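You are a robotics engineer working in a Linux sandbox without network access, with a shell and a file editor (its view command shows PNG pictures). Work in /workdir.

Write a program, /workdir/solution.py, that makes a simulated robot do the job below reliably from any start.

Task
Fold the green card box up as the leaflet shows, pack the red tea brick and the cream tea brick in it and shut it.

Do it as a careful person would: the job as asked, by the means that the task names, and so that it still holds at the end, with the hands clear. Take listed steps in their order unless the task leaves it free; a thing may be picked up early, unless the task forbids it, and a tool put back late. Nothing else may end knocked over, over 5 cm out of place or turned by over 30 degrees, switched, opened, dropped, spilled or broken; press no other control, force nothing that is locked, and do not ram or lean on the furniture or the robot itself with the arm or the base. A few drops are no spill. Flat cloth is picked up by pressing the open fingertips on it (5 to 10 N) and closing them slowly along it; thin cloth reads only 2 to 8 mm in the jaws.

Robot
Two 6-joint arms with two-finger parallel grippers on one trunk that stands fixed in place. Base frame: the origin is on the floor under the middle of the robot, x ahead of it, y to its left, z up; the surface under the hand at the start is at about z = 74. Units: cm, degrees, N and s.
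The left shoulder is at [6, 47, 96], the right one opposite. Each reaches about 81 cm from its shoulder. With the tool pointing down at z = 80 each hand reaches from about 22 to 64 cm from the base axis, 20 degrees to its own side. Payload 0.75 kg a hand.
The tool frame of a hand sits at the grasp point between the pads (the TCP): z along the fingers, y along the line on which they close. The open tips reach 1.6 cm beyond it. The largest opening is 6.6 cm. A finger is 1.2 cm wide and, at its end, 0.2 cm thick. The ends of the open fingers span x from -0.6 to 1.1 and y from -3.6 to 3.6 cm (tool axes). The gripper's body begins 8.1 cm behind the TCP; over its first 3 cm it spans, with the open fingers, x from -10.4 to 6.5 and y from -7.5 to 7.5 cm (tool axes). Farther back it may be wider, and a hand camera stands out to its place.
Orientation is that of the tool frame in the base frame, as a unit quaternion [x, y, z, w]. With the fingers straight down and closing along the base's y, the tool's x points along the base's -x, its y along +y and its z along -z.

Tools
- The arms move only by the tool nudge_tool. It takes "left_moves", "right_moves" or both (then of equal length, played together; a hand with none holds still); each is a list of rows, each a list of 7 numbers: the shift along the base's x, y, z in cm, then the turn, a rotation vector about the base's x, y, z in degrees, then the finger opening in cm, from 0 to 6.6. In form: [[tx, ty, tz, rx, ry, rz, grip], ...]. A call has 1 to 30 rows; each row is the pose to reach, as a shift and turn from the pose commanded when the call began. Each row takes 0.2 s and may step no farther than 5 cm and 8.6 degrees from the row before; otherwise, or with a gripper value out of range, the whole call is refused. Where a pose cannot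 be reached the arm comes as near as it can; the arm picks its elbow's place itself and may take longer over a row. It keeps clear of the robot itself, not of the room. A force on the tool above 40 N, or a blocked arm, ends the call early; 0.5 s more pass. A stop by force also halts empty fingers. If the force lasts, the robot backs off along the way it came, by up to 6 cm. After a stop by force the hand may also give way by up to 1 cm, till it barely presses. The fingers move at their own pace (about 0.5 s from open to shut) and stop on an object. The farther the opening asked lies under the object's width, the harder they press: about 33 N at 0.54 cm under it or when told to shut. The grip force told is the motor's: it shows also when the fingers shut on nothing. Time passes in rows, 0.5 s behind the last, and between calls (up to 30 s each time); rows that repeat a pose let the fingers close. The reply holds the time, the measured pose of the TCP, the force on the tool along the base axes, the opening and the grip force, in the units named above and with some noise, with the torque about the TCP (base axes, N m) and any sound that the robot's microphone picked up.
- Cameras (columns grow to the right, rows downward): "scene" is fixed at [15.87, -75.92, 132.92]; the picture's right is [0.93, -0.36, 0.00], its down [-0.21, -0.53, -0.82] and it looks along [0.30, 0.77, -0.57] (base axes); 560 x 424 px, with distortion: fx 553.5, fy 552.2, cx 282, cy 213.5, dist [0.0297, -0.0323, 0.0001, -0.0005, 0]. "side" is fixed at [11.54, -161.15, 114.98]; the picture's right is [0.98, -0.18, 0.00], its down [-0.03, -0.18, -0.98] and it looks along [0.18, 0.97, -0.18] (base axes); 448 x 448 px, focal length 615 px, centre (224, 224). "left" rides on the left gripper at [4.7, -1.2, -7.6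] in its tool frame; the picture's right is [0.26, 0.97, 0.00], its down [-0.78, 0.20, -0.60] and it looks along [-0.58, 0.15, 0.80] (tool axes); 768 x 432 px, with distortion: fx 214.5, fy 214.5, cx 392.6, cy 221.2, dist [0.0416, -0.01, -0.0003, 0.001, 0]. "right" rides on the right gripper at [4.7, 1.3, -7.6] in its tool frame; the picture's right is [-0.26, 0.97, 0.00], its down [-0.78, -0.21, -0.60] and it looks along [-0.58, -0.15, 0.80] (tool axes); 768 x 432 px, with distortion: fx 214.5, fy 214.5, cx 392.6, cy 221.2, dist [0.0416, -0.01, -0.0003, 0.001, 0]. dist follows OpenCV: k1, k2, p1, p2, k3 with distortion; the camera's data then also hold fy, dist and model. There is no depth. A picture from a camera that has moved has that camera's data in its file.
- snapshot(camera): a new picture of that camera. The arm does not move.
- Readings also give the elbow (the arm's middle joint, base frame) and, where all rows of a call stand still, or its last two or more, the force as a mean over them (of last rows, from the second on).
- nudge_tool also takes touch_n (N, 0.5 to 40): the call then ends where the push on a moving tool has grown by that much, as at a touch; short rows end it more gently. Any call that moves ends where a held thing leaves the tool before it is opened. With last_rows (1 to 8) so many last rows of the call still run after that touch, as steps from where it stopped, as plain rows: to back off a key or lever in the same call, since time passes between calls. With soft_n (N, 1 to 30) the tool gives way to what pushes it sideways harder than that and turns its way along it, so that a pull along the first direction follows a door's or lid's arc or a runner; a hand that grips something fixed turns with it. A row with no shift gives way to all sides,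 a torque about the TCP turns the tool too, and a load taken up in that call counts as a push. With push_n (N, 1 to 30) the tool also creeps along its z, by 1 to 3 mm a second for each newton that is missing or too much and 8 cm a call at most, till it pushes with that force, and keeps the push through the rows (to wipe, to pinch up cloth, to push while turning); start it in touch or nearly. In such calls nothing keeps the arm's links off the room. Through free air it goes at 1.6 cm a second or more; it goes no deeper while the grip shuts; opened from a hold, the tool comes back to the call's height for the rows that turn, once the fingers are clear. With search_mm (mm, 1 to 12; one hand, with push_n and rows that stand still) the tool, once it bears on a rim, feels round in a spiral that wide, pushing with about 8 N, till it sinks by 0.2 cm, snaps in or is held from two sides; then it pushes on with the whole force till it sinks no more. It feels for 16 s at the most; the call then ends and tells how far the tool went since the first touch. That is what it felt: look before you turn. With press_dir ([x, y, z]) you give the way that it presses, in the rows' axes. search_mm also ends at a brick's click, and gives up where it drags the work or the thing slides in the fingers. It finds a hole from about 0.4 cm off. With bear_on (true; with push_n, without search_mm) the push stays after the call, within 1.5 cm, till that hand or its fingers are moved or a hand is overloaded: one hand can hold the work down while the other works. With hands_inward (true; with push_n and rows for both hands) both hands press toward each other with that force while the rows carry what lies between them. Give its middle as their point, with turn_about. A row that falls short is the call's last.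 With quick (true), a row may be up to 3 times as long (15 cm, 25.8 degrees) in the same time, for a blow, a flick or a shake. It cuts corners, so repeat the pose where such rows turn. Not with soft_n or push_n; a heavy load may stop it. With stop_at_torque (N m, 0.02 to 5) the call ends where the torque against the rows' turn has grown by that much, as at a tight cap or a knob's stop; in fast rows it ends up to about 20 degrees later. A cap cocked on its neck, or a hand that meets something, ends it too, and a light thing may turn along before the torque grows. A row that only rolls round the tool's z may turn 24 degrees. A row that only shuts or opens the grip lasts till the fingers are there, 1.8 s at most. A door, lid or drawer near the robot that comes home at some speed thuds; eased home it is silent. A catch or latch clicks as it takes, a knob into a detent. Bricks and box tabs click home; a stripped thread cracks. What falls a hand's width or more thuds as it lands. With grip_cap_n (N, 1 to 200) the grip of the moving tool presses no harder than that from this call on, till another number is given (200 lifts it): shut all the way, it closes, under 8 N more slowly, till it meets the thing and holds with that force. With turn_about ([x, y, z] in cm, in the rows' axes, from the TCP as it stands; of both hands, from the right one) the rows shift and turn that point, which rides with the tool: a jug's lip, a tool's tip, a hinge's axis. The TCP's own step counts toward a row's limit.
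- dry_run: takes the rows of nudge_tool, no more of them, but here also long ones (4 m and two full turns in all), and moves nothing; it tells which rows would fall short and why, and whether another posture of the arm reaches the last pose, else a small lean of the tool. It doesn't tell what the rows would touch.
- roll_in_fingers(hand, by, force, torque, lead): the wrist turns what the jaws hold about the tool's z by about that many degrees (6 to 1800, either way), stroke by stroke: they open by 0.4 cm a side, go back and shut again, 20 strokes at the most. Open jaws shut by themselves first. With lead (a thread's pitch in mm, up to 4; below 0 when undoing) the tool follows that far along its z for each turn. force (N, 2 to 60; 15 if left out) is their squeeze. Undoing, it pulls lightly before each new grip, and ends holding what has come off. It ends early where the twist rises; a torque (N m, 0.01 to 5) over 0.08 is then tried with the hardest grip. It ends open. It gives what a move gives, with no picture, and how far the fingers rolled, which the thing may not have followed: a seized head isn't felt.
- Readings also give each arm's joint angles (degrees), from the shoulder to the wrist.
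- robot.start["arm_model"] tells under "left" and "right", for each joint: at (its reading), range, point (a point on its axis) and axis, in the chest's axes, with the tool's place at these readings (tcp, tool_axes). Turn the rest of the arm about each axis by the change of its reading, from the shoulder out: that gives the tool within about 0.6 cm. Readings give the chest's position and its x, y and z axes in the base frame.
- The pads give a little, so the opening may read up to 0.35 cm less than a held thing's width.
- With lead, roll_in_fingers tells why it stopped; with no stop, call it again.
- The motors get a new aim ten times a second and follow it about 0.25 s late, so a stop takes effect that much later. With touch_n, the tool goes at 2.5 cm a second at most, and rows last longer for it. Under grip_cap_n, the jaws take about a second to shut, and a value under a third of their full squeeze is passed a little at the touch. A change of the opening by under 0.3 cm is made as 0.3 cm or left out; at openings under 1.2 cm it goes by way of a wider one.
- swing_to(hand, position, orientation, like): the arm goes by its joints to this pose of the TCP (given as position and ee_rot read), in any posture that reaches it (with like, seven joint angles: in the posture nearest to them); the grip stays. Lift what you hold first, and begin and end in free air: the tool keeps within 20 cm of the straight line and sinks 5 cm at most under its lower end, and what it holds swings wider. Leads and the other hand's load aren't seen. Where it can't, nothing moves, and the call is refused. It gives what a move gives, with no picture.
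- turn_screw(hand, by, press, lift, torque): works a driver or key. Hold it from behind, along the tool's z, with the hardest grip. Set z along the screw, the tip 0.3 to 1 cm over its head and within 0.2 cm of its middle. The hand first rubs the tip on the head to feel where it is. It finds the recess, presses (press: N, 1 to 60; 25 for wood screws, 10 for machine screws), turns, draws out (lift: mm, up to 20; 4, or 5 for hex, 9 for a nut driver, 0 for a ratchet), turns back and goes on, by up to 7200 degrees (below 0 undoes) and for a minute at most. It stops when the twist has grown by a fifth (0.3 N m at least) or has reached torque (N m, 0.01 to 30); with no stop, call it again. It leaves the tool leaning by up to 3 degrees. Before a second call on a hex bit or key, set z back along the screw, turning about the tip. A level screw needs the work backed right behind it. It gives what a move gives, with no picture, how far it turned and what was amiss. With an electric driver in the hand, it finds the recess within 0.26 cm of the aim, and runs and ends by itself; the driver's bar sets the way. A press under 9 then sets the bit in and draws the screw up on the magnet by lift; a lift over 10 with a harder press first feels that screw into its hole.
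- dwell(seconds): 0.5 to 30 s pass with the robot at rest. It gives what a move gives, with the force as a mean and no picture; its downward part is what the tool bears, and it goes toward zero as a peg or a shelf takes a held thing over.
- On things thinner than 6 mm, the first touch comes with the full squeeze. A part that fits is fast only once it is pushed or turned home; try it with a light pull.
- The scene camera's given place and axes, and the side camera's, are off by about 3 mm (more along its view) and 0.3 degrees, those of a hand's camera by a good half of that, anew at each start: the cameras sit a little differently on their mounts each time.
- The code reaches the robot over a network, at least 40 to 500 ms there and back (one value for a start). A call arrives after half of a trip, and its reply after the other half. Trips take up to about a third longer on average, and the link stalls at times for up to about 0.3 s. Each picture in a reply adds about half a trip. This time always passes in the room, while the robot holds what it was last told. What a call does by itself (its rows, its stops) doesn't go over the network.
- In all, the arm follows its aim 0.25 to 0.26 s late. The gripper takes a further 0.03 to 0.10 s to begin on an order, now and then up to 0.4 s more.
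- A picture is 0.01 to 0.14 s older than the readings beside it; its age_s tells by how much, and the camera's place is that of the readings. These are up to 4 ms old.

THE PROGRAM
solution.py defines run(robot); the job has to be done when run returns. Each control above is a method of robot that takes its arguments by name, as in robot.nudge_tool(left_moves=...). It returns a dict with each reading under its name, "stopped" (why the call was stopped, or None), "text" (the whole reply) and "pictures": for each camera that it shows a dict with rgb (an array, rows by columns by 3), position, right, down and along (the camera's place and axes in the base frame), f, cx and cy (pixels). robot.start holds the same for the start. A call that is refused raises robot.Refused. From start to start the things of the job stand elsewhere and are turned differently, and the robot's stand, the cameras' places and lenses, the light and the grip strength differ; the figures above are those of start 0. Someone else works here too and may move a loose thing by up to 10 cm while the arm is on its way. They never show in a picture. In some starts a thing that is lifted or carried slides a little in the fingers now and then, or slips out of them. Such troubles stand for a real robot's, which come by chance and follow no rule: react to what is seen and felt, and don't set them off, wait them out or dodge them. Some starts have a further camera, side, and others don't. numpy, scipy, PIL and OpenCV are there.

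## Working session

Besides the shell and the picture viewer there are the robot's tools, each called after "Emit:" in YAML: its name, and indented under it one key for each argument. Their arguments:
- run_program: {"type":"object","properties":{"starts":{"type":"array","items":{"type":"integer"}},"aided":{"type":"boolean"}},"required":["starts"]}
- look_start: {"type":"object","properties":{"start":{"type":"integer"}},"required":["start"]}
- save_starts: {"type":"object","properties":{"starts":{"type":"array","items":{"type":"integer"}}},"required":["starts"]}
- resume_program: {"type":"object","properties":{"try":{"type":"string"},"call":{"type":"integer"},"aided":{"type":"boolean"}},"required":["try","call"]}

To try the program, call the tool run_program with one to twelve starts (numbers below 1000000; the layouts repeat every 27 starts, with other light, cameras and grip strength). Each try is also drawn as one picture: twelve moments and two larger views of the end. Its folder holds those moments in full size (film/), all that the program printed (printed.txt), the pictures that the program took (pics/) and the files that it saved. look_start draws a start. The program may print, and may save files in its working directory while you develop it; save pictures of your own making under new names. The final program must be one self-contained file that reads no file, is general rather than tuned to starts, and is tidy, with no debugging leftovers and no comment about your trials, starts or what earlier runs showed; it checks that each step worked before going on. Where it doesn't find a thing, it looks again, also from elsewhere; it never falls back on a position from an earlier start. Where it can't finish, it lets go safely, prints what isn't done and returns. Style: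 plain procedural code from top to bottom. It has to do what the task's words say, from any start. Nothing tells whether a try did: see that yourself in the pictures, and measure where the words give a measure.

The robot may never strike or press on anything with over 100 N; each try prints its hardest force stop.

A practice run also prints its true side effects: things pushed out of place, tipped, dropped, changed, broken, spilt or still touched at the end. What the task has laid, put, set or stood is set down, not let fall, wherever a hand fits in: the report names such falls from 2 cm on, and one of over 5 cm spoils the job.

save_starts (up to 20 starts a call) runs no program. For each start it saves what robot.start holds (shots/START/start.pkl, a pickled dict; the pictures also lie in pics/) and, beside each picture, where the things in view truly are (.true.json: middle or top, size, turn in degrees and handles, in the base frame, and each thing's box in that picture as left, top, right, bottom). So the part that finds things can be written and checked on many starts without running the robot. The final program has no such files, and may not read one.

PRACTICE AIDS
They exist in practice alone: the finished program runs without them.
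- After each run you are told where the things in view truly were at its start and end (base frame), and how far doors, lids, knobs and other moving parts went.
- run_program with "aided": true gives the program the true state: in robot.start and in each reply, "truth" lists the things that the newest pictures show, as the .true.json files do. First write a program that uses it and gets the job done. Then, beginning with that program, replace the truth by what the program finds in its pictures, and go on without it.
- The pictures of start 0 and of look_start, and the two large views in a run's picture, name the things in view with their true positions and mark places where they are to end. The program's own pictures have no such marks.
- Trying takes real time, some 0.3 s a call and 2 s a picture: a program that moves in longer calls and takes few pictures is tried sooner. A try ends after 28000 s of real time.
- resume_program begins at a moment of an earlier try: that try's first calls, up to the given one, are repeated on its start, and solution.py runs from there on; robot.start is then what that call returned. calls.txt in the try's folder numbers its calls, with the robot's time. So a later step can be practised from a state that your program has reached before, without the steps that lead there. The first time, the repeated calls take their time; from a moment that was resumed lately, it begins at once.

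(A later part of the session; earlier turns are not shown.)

Emit:
resume_program:
  try: "074_start33"
  call: 263
  aided: true

```text
start 33: the program ran to its end; ended at 653 s after 124 calls; force stops 0; side effects: brick box is still touched; picture: runs/075_start33/film.png
truly, at the start (base frame, cm): green card box middle [37.2, 11.6, 74.1], turned 43.0 degrees; tea brick middle [59.1, 7.7, 74.8], turned -122.0 degrees; green card box inside top [37.1, 11.7, 74.3], turned 43.0 degrees; tea brick middle [57.8, -11.5, 74.8], turned 39.0 degrees; green card box left front ear middle [36.2, -1.7, 74.1], turned to -0.0 degrees (shut 90.0, open 0.0); green card box left side middle [30.0, 5.0, 74.1], turned to 0.0 degrees (shut 90.0, open 0.0); green card box back wall middle [31.1, 18.2, 74.1], turned to -0.0 degrees (shut 90.0, open 0.0); green card box right back ear middle [38.3, 24.7, 74.1], turned to 0.0 degrees (shut 90.0, open 0.0); green card box wall top middle [44.9, 3.2, 74.1], turned to -0.0 degrees (shut 90.0, open 0.0); green card box right side middle [44.3, 18.1, 74.1], turned to 0.0 degrees (shut 90.0, open 0.0); green card box inner wall middle [46.5, 1.5, 74.1], turned to 0.0 degrees (shut 90.0, open 0.0); green card box front wall middle [43.3, 5.0, 74.1], turned to -0.0 degrees (shut 90.0, open 0.0); green card box lid middle [25.4, 24.4, 74.1], turned to 0.0 degrees (shut 90.0, open 0.0); green card box right lid wing middle [31.7, 30.5, 74.1], turned to 0.0 degrees (shut 90.0, open 0.0); green card box left back ear middle [24.0, 11.6, 74.1], turned to 0.0 degrees (shut 90.0, open 0.0); green card box right front ear middle [50.5, 11.4, 74.1], turned to -0.0 degrees (shut 90.0, open 0.0)
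truly, at the end (base frame, cm): green card box middle [39.7, 5.7, 74.1], turned 35.0 degrees; tea brick middle [59.1, 7.7, 74.8], turned -122.0 degrees; green card box inside top [39.6, 5.9, 74.3], turned 35.0 degrees; tea brick middle [57.8, -11.5, 74.8], turned 39.0 degrees; green card box right back ear middle [40.5, 14.4, 76.5], turned to 87.1 degrees (shut 90.0, open 0.0); green card box inner wall middle [47.6, -5.5, 74.7], turned to 0.8 degrees (shut 90.0, open 0.0); green card box right side middle [46.2, 10.3, 76.2], turned to 81.8 degrees (shut 90.0, open 0.0); green card box wall top middle [46.2, -3.6, 74.5], turned to 0.6 degrees (shut 90.0, open 0.0); green card box back wall middle [34.6, 13.1, 74.2], turned to 0.0 degrees (shut 90.0, open 0.0); green card box front wall middle [44.9, -1.6, 74.3], turned to 4.0 degrees (shut 90.0, open 0.0); green card box left front ear middle [38.6, -3.2, 77.0], turned to 87.3 degrees (shut 90.0, open 0.0); green card box left back ear middle [30.8, 7.6, 76.9], turned to 87.2 degrees (shut 90.0, open 0.0); green card box right front ear middle [48.0, 3.3, 76.5], turned to 87.0 degrees (shut 90.0, open 0.0); green card box left side middle [32.8, 0.9, 76.1], turned to 68.5 degrees (shut 90.0, open 0.0); green card box lid middle [29.7, 20.0, 74.2], turned to -0.0 degrees (shut 90.0, open 0.0); green card box right lid wing middle [36.7, 25.2, 74.2], turned to 0.1 degrees (shut 90.0, open 0.0)
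truly, parts that move: green card box left front ear turns from 90 (shut) to 0 (open) degrees: -0 at the start, -0 to 146.7 on the way, 87.3 at the end; green card box left side turns from 90 (shut) to 0 (open) degrees: 0 at the start, 0 to 116.1 on the way, 68.5 at the end; green card box back wall turns from 90 (shut) to 0 (open) degrees: -0 at the start, -0.3 to 0.1 on the way, 0 at the end; green card box right back ear turns from 90 (shut) to 0 (open) degrees: 0 at the start, -7.4 to 146.5 on the way, 87.1 at the end; green card box wall top turns from 90 (shut) to 0 (open) degrees: -0 at the start, -0.2 to 9.8 on the way, 0.6 at the end; green card box right side turns from 90 (shut) to 0 (open) degrees: 0 at the start, 0 to 137.8 on the way, 81.8 at the end; green card box inner wall turns from 90 (shut) to 0 (open) degrees: 0 at the start, 0 to 8.4 on the way, 0.8 at the end; green card box front wall turns from 90 (shut) to 0 (open) degrees: -0 at the start, -2.1 to 18.6 on the way, 4 at the end
```

```bash
cd /workdir && cat runs/075*/log.txt
```

```text
(-1, 18)
F8 lean-15 down1.5: table -0.21 in 15.45 0.08 card 0.07 | (15.5) 0.33/0.37 (15.4) 1.18/1.23 (15.4) 1.30/1.29 (15.4) 1.34/1.33 (15.3) 1.83/1.84
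F8 lean-15 down6: table -0.20 in 15.46 0.01 card 0.08 | (15.5) 0.43/0.52 (15.4) 1.16/1.27 (15.4) 1.31/1.47 (15.4) 1.35/1.49 (15.2) 1.99/2.24
F12 lean-15 down1.5: table -0.20 in 15.33 0.07 card 0.05 | (15.3) 0.54/0.56 (15.3) 1.26/1.29 (15.3) 1.31/1.33 (15.3) 1.32/1.37 (15.1) 1.99/2.06
F5 lean-15 down1.5: table -0.23 in 13.04 0.50 card -0.00 | (13.2) 1.12/-0.00
F8 lean-4 down1.5: table -0.27 in 15.36 0.26 card 0.18 | (15.3) 0.64/0.60 (15.3) 1.27/1.18 (15.3) 1.31/1.21 (15.3) 1.32/1.26 (15.2) 1.97/1.90
F8 lean-30 down1.5: table -0.17 in 15.36 0.02 card 0.07 | (15.4) 0.36/0.42 (15.3) 1.22/1.30 (15.3) 1.26/1.32 (15.3) 1.27/1.33 (15.2) 1.85/1.93
F8 lean-45 down3: table -0.16 in 15.41 0.06 card 0.08 | (15.4) 0.75/0.82 (12.5) 1.51/0.24
F12 lean-30 down5: table -0.16 in 15.33 0.02 card 0.24 | (14.9) 0.82/2.32 (12.8) 1.62/4.06
F8 lean-15 down1.5: table -0.20 in 15.17 0.14 card 0.88 | (15.1) 0.92/1.75 (14.9) 1.53/2.34 (14.9) 1.57/2.38 (14.9) 1.62/2.43 (14.7) 2.31/3.15
```

```bash
cd /workdir; wc -l src/*.py; cat src/10_base.py src/20_arm.py src/30_box.py
```

```text
   77 src/10_base.py
  198 src/20_arm.py
  131 src/30_box.py
  311 src/40_see.py
   91 src/42_find.py
   83 src/45_room.py
  180 src/50_moves.py
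  175 src/60_fold.py
  107 src/62_ears.py
  135 src/65_carry.py
  201 src/70_front.py
  199 src/75_bricks.py
  181 src/80_lid.py
   26 src/90_run.py
 2095 total
"""Folds the green card box as the leaflet shows, packs the two tea bricks and shuts it.

Lengths are in cm, angles in degrees, forces in N.  Places on the box are given as (u, v, h):
u toward its front wall, v along that wall, h above the table.
"""
import contextlib
import functools
import itertools
import re

import cv2
import numpy as np
from scipy.ndimage import maximum_filter1d
from scipy.spatial.transform import Rotation

TABLE = 74.0
HANDS = ('left', 'right')
EX, EY, EZ = np.eye(3)
RAD = np.pi / 180

# What is known: box pose and crease angles, each arm's joint offsets, each camera's mounting error.
BOX = slice(0, 17)
OFFSET = {'left': slice(17, 23), 'right': slice(23, 29)}
MOUNT = {name: slice(29 + 6 * k, 35 + 6 * k) for k, name in enumerate(('left', 'right', 'scene', 'side'))}
X = np.zeros(53)
COV = np.zeros((53, 53))
NOW = {}
ARM = {hand: {} for hand in HANDS}
BRICKS = {}  # colour: x, y and angle of a brick that lies on the table


class GiveUp(Exception):
    """A step that could not be done."""


class Jam(Exception):
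    """A move that ended early."""


# ---------------------------------------------------------------- geometry

def unit(v):
    return np.asarray(v, float) / np.linalg.norm(v)


def turn(vector):
    return cv2.Rodrigues(np.asarray(vector, float) * RAD)[0]


def turn_of(M):
    return Rotation.from_matrix(M).as_rotvec() / RAD


def wrap(angle):
    return (angle + 180) % 360 - 180


def heading(angle):
    return np.array([np.cos(angle * RAD), np.sin(angle * RAD), 0.0])


def ray(angle):
    return heading(angle)[:2]


def axes(along, jaws):
    """Tool axes with the fingers along one direction, closing as near as can be along the other."""
    z = unit(along)
    y = unit(jaws - z * (jaws @ z))
    return np.column_stack([np.cross(y, z), y, z])


def leaning(azimuth, tilt, roll=0):
    """Fingers tilted from straight down toward an azimuth; at roll 0 the camera is on the low side."""
    return turn(EZ * azimuth) @ turn(-EY * tilt) @ np.diag([-1.0, 1, -1]) @ turn(EZ * roll)


# ---------------------------------------------------------------- the arms

UPPER_ARM, FOREARM, HAND, ELBOW_SET = 30.59, 30.0, 20.0, 11.31
STIFFNESS = np.array([90, 310, 280, 75, 105, 23]) * RAD   # N m a degree
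FRICTION = np.array([0.17, 0.75, 0.48, 0.08, 0.08, 0.25])  # degrees that a joint trails its command
JOINT_LOW = np.array([-170, -95, 20, -150, 12, -168])
JOINT_HIGH = np.array([170, 64, 160, 150, 120, 168])
WRIST_TO_TOOL = np.array([[0, 0, 1.0], [0, 1, 0], [-1, 0, 0]])


def joints(hand, p, M):
    """Joint angles for a tool pose; beyond reach they are those of the stretched arm."""
    w = p - HAND * M[:, 2] - ARM[hand]['shoulder']
    out, far = np.hypot(w[0], w[1]), min(np.linalg.norm(w), UPPER_ARM + FOREARM - 1e-3)
    waist = np.arctan2(w[1], w[0]) / RAD
    rise = np.arctan2(w[2], out) + np.arccos((UPPER_ARM ** 2 + far ** 2 - FOREARM ** 2) / (2 * UPPER_ARM * far))
    pitch = np.arctan2(w[2] - UPPER_ARM * np.sin(rise), out - UPPER_ARM * np.cos(rise)) / RAD
    shoulder = 90 - rise / RAD - ELBOW_SET
    N = (turn(EZ * waist) @ turn(-EY * pitch)).T @ M @ WRIST_TO_TOOL.T
    wrist = np.array([np.arctan2(N[1, 0], -N[2, 0]), np.arccos(np.clip(N[0, 0], -1, 1)), np.arctan2(N[0, 1], N[0, 2])])
    return np.r_[waist, shoulder, 90 - pitch - shoulder, wrist / RAD]


def chain(hand, q):
    """Tool pose, and each joint's axis and a point on it."""
    shoulder = ARM[hand]['shoulder']
    A = turn(EZ * q[0])
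    elbow = shoulder + UPPER_ARM * (A @ turn(EY * (q[1] + ELBOW_SET)))[:, 2]
    B = A @ turn(EY * (q[1] + q[2] - 90)) @ turn(EX * q[3])
    wrist = elbow + FOREARM * B[:, 0]
    M = B @ turn(EY * q[4]) @ turn(EX * q[5]) @ WRIST_TO_TOOL
    return (wrist + HAND * M[:, 2], M, np.array([EZ, A[:, 1], A[:, 1], B[:, 0], B[:, 1], M[:, 2]]),
            np.array([shoulder, shoulder, elbow, wrist, wrist, wrist]))


def margin(hand, way):
    """Degrees left to the nearest joint limit along a way through (place, axes, ...)."""
    q = np.unwrap([joints(hand, p, M) for p, M, *_ in way], period=360, axis=0)
    return min((q - JOINT_LOW).min(), (JOINT_HIGH - q).min())


def give(hand, q, force):
    """How far the joints yield when the pushing spot of the tool pushes with a force."""
    p, M, axis, point = chain(hand, q)
    return np.cross(axis, p + M @ ARM[hand]['spot'] - point) @ force / 100 / STIFFNESS


def sag(hand, q):
    _, M, _, point = chain(hand, q)
    out = (point[[2, 3]] - point[0]) @ heading(q[0])
    hand_out = out[1] + 10 * M[:, 2] @ heading(q[0])
    return np.array([0, 0.018 * out[0] + 0.015 * hand_out, 0.018 * (hand_out - out[0]), 0, 0, 0])


def read_joints(hand):
    reply = NOW['reply']
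    return joints(hand, np.array(reply[hand + '_position']), Rotation.from_quat(reply[hand + '_ee_rot']).as_matrix())


def tool(hand):
    """Where the tool truly is."""
    return chain(hand, read_joints(hand) + X[OFFSET[hand]])[:2]


def opening(hand):
    return NOW['reply'][hand + '_grip_width']


def forget_command(hand):
    """Takes up the pose where the arm stands as the one aimed at."""
    q = read_joints(hand)
    ARM[hand].update(aim=q, slack=np.zeros(6), trim=np.zeros(6), push=np.zeros(3),
                     command=chain(hand, q - sag(hand, q))[:2], unsure=np.diag([0.5] * 3 + [0.8] * 3) ** 2)


def recall_command(hand):
    """After a move through free air: corrects the copy kept of the commanded pose by where the arm came to."""
    arm = ARM[hand]
    (p, M), read = arm['command'], read_joints(hand)
    q = joints(hand, p, M)
    _, _, axis, point = chain(hand, q)
    change = np.linalg.inv(np.vstack([np.cross(axis, p - point).T * RAD, M.T @ axis.T]))
    noise = np.diag(0.25 + FRICTION * (1.3 - np.abs(arm['slack']))) ** 2
    gain = arm['unsure'] @ change.T @ np.linalg.inv(change @ arm['unsure'] @ change.T + noise)
    step = gain @ wrap(read - q - sag(hand, read) + FRICTION * arm['slack'])
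    arm['command'] = p + step[:3], M @ turn(step[3:])
    arm['unsure'] = arm['unsure'] - gain @ change @ arm['unsure'] + np.diag([0.02] * 3 + [0.04] * 3) ** 2


def command_for(hand, q, push):
    """The pose to command so that the arm, with its sag and friction, comes to q and pushes as asked."""
    arm = ARM[hand]
    load = give(hand, q, push)
    step = q - arm['aim'] + load - give(hand, q, arm['push'])
    arm['slack'] = np.clip(arm['slack'] + step / 0.06, -1, 1)
    arm['aim'], arm['push'] = q, push
    slack = np.where(arm['slack'] * load < -0.1, 0, arm['slack'])
    return chain(hand, q + load + arm['trim'] + FRICTION * slack - sag(hand, q))[:2]


def send(hand, poses, carrying=False, **options):
    """Plays a list of (place, axes, opening)."""
    arm = ARM[hand]
    while poses:
        p0, M0 = arm['command']
        rows = [[float(value) for value in (*(p - p0), *turn_of(M @ M0.T), np.clip(grip, 0, 6.6))]
                for p, M, grip in poses[:30]]
        reply = NOW['reply'] = NOW['robot'].nudge_tool(**{hand + '_moves': rows}, **options)
        NOW['clicks'] += ''.join(re.findall('heard:.*', reply['text'])).count('click')
        p, M, arm['grip'] = poses[len(rows) - 1]
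        arm['command'] = p, M
        lost = re.search(r'row (\d+).*left the tool', reply['stopped'] or '')
        if lost and not carrying:
            kept = {key: arm[key] for key in ('aim', 'slack', 'push')}
            forget_command(hand)
            arm.update(kept)
            poses = poses[min(int(lost[1]), len(poses) - 1):]
            poses = between((*arm['command'], poses[0][2]), poses[0], 4.8, 8.4) + poses[1:]
        elif reply['stopped'] or 'out of reach' in reply['text']:
            forget_command(hand)
            raise Jam(reply['stopped'] or 'out of reach')
        else:
            poses = poses[30:]


def between(a, b, pace, spin):
    """Evenly spaced (place, axes, opening) from just after a up to b."""
    rotation = turn_of(b[1] @ a[1].T)
    count = int(np.ceil(max(np.linalg.norm(b[0] - a[0]) / pace, np.linalg.norm(rotation) / spin, 1)))
    return [(a[0] + (b[0] - a[0]) * f, turn(rotation * f) @ a[1], a[2] + (b[2] - a[2]) * f)
            for f in np.arange(1, count + 1) / count]


def aimed(hand):
    """The true pose and the opening that were last aimed at."""
    return (*chain(hand, ARM[hand]['aim'] + X[OFFSET[hand]])[:2], ARM[hand]['grip'])


def run_joints(hand, path, push=None, rest=1, **options):
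    """Runs along a list of (true joint angles, opening) while the push goes over to the new one."""
    arm = ARM[hand]
    old, new = arm['push'], arm['push'] if push is None else np.asarray(push, float)
    poses = [(*arm['command'], arm['grip'])]
    for k, (q, grip) in enumerate(path):
        force = old + (new - old) * (k + 1) / len(path)
        poses += between(poses[-1], (*command_for(hand, q - X[OFFSET[hand]], force), grip), 4.8, 8.4)
    send(hand, poses[1:] + poses[-1:] * rest, **options)


def follow(hand, way, pace=1.5, spin=5.0, **options):
    """Runs in straight lines through true (place, axes, opening); None keeps the one before."""
    poses = [aimed(hand)]
    for stop in way:
        stop = [old if new is None else new for old, new in zip(poses[-1], stop)]
        lowest = min((stop[0] + stop[1] @ tip_of(side, max(stop[2], 0)))[2] for side in (1, -1))
        stop[0] = stop[0] + EZ * max(TABLE - 0.12 - lowest, 0)
        poses += between(poses[-1], stop, pace, spin)
    run_joints(hand, [(joints(hand, p, M), grip) for p, M, grip in poses[1:]], **options)


def go(hand, p=None, M=None, grip=None, **options):
    follow(hand, [(p, M, grip)], **options)


def shift(hand, by, **options):
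    go(hand, aimed(hand)[0] + by, **options)


def settle(hand, within=0.12, tries=3):
    """Corrects the command till the tool stands where it was aimed; each joint comes in again from the same side."""
    arm = ARM[hand]
    for _ in range(tries):
        goal, (p, M) = aimed(hand), tool(hand)
        error = wrap(arm['aim'] - read_joints(hand))
        if np.linalg.norm(goal[0] - p) < within and np.linalg.norm(turn_of(goal[1] @ M.T)) < 8 * within:
            return
        if np.abs(error).max() > 3:
            forget_command(hand)
            go(hand, *goal)
            continue
        arm['trim'] = np.clip(arm['trim'] + error, -2.5, 2.5)
        q, back = joints(hand, *goal[:2]), np.where(arm['slack'] < 0, 0.3, -0.3)
        run_joints(hand, [(q + back * f, goal[2]) for f in (1, 1, 0.5, 0)])


def begin(robot):
    start = robot.start
    NOW.update(robot=robot, reply=start, clicks=0, locked=set(), edge=(0, -np.inf), leaflet=(EX * 999, 0))
    BRICKS.clear()
    for hand in HANDS:
        ARM[hand].update(shoulder=np.array(start['chest position']) + start['arm_model'][hand]['point'][1], grip=6.6,
                         spot=np.zeros(3))
        forget_command(hand)
    X[:] = 0
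    COV[:] = np.diag(np.r_[np.full(17, 0.1), [0.7, 0.6, 0.7, 1.5, 1.0, 1.8] * 2,
                           ([0.17] * 3 + [0.18] * 3) * 2, ([0.4] * 3 + [0.3] * 3) * 2] ** 2)


# ---------------------------------------------------------------- the box

CARD = 0.27


def both_sides(half):
    return half + [(u, -v) for u, v in reversed(half)]


# name: panel it hangs on, a point of its crease, the crease's axis, its outline on the flat blank
PANELS = {
    'base': (None, None, None, both_sides([(-6.9, 7.68), (6.92, 7.68)])),
    'front': ('base', (6.92, 0), (0, -1), both_sides([(6.92, 7.7), (11.02, 7.7)])),
    'top': ('front', (11.02, 0), (0, -1), both_sides([(11.02, 7.7), (11.3, 7.7), (11.3, 7.35), (11.7, 7.35)])),
    'inner': ('top', (11.7, 0), (0, -1),
              both_sides([(11.7, 7.35), (15.75, 7.1), (15.75, 5.9), (16.05, 5.8), (16.05, 2.6), (15.75, 2.5)])),
    'back': ('base', (-6.9, 0), (0, 1), both_sides([(-11.01, 7.65), (-6.9, 7.65)])),
    'lid': ('back', (-11.01, 0), (0, 1), both_sides([(-23.8, 7.25), (-11.01, 7.25)])),
    'flap': ('lid', (-23.8, 0), (0, 1), both_sides([(-27.0, 5.55), (-23.8, 6.7)]))}
SIGN = {'+': 1, '-': -1}
for tag, sign in SIGN.items():
    for name, parent, crease, axis, outline in (
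            ('side', 'base', (0, 7.65), (sign, 0), [(-6.57, 7.65), (-6.57, 11.8), (6.57, 11.8), (6.57, 7.65)]),
            ('front ear', 'side' + tag, (6.57, 7.65), (0, -1),
             [(6.57, 8.0), (6.57, 11.6), (10.2, 11.6), (12.05, 10.55), (12.05, 8.0)]),
            ('back ear', 'side' + tag, (-6.57, 7.65), (0, 1),
             [(-11.32, 7.95), (-11.32, 10.55), (-9.3, 11.6), (-6.57, 11.6), (-6.57, 7.95)]),
            ('wing', 'lid', (-11.01, 7.2), (sign, 0),
             [(-23.0, 7.2), (-21.75, 10.55), (-15.1, 10.55), (-13.8, 9.9), (-12.7, 9.1), (-11.9, 8.27), (-11.45, 7.2)])):
        PANELS[name + tag] = (parent, (crease[0], sign * crease[1]), axis, [(u, sign * v) for u, v in outline][::sign])
NAMES = list(PANELS)
ANGLE = {name: 2 + k for k, name in enumerate(NAMES) if k}
SLOTS = [[(6.27, sign * 2.4), (6.67, sign * 2.4), (6.67, sign * 6.0), (6.27, sign * 6.0)][::sign] for sign in (1, -1)]


def panel_frames(state):
    """For each panel the turn and shift that take (u, v, 0) of the flat blank to its place."""
    turns, shifts = [turn(EZ * state[2])], [np.array([state[0], state[1], TABLE + CARD / 2])]
    for name in NAMES[1:]:
        parent, crease, axis, _ = PANELS[name]
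        k, crease = NAMES.index(parent), np.array([*crease, 0.0])
        fold = turn(np.array([*axis, 0.0]) * state[ANGLE[name]])
        shifts.append(shifts[k] + turns[k] @ (crease - fold @ crease))
        turns.append(turns[k] @ fold)
    return np.array(turns), np.array(shifts)


def state_with(angles):
    state = X.copy()
    for crease in angles:
        state[ANGLE[crease]] = angles[crease]
    return state


def on_panel(name, spot, angles=()):
    """A spot of the flat blank where it would be with some creases at other angles, and its panel's axes."""
    turns, shifts = panel_frames(state_with(angles))
    k = NAMES.index(name)
    return turns[k] @ [*spot, 0] + shifts[k], turns[k]


def at(u, v, h):
    """A place given from the middle of the box's base."""
    return np.array([X[0], X[1], TABLE]) + toward(u, v, h)


def toward(u, v, h):
    return turn(EZ * X[2]) @ np.array([u, v, h], float)


def inside(outline, points):
    a = np.array(outline)
    b = np.roll(a, -1, 0)
    x, y = points[:, :1], points[:, 1:2]
    rise = np.where(b[:, 1] == a[:, 1], 1e-9, b[:, 1] - a[:, 1])
    crossed = ((a[:, 1] > y) != (b[:, 1] > y)) & (x < a[:, 0] + (y - a[:, 1]) * (b[:, 0] - a[:, 0]) / rise)
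    return crossed.sum(1) % 2 == 1


def hangs_on(name, other):
    return name is not None and (name == other or hangs_on(PANELS[name][0], other))


def borders(name):
    """The straight pieces of a panel's outline: their starts, their runs, and which of them are creases."""
    outlines = [np.array(outline) for outline in [PANELS[name][3]] + (SLOTS if name == 'base' else [])]
    starts = np.vstack(outlines)
    runs = np.vstack([np.roll(outline, -1, 0) - outline for outline in outlines])
    beyond = starts + runs / 2 + 0.08 * runs[:, ::-1] * [-1, 1] / np.linalg.norm(runs, axis=1, keepdims=True)
    joined = [PANELS[other][3] for other in NAMES if PANELS[other][0] == name or PANELS[name][0] == other]
    return starts, runs, np.any([inside(outline, beyond) for outline in joined], axis=0)


def edge_points(step=0.45):
    """Points along all outlines, on both faces of the card: their panel, their place on it, the outline's direction."""
    rows = []
    for k, (starts, runs, _) in enumerate(BORDERS):
        for start, run in zip(starts, runs):
            count = int(np.linalg.norm(run) / step)
            rows += [[k, *(start + run * (n + 0.5) / count), face * CARD / 2, *unit(run), 0]
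                     for n in range(count) for face in (1, -1)]
    rows = np.array(rows)
    return rows[:, 0].astype(int), rows[:, 1:4], rows[:, 4:]


def outline_points(state):
    turns, shifts = panel_frames(state)
    return np.einsum('nij,nj->ni', turns[EDGE_PANEL], EDGE_POINT) + shifts[EDGE_PANEL]


def cast(frames, eye, rays):
    """How far rays from an eye go till they meet the card, and whether they meet green there: cut edges are brown."""
    far, green = np.full(len(rays), np.inf), np.zeros(len(rays), bool)
    for own, shift, (starts, runs, creases) in zip(*frames, BORDERS):
        origin, d = (eye - shift) @ own, rays @ own + 1e-9
        w = starts - origin[:2]
        det = d[:, :1] * runs[:, 1] - d[:, 1:2] * runs[:, 0]
        t, f = (w[:, 0] * runs[:, 1] - w[:, 1] * runs[:, 0]) / det, (w[:, 0] * d[:, 1:2] - w[:, 1] * d[:, :1]) / det
        crosses = (f >= 0) & (f < 1) & (t > 0)
        face = (np.sign(origin[2]) * CARD / 2 - origin[2]) / d[:, 2:]
        on_face = (face > 0) & ((crosses & (t > face)).sum(1, keepdims=True) % 2 == 1)
        hits = np.hstack([np.where(crosses & (np.abs(origin[2] + t * d[:, 2:]) <= CARD / 2), t, np.inf),
                          np.where(on_face, face, np.inf)])
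        nearer = hits.min(1) < far
        far[nearer], green[nearer] = hits.min(1)[nearer], np.r_[creases, True][hits[nearer].argmin(1)]
    return far, green


BORDERS = [borders(name) for name in NAMES]
EDGE_PANEL, EDGE_POINT, EDGE_RUN = edge_points()
MOVED_BY = np.array([[hangs_on(name, other) for other in NAMES[1:]] for name in NAMES])
```

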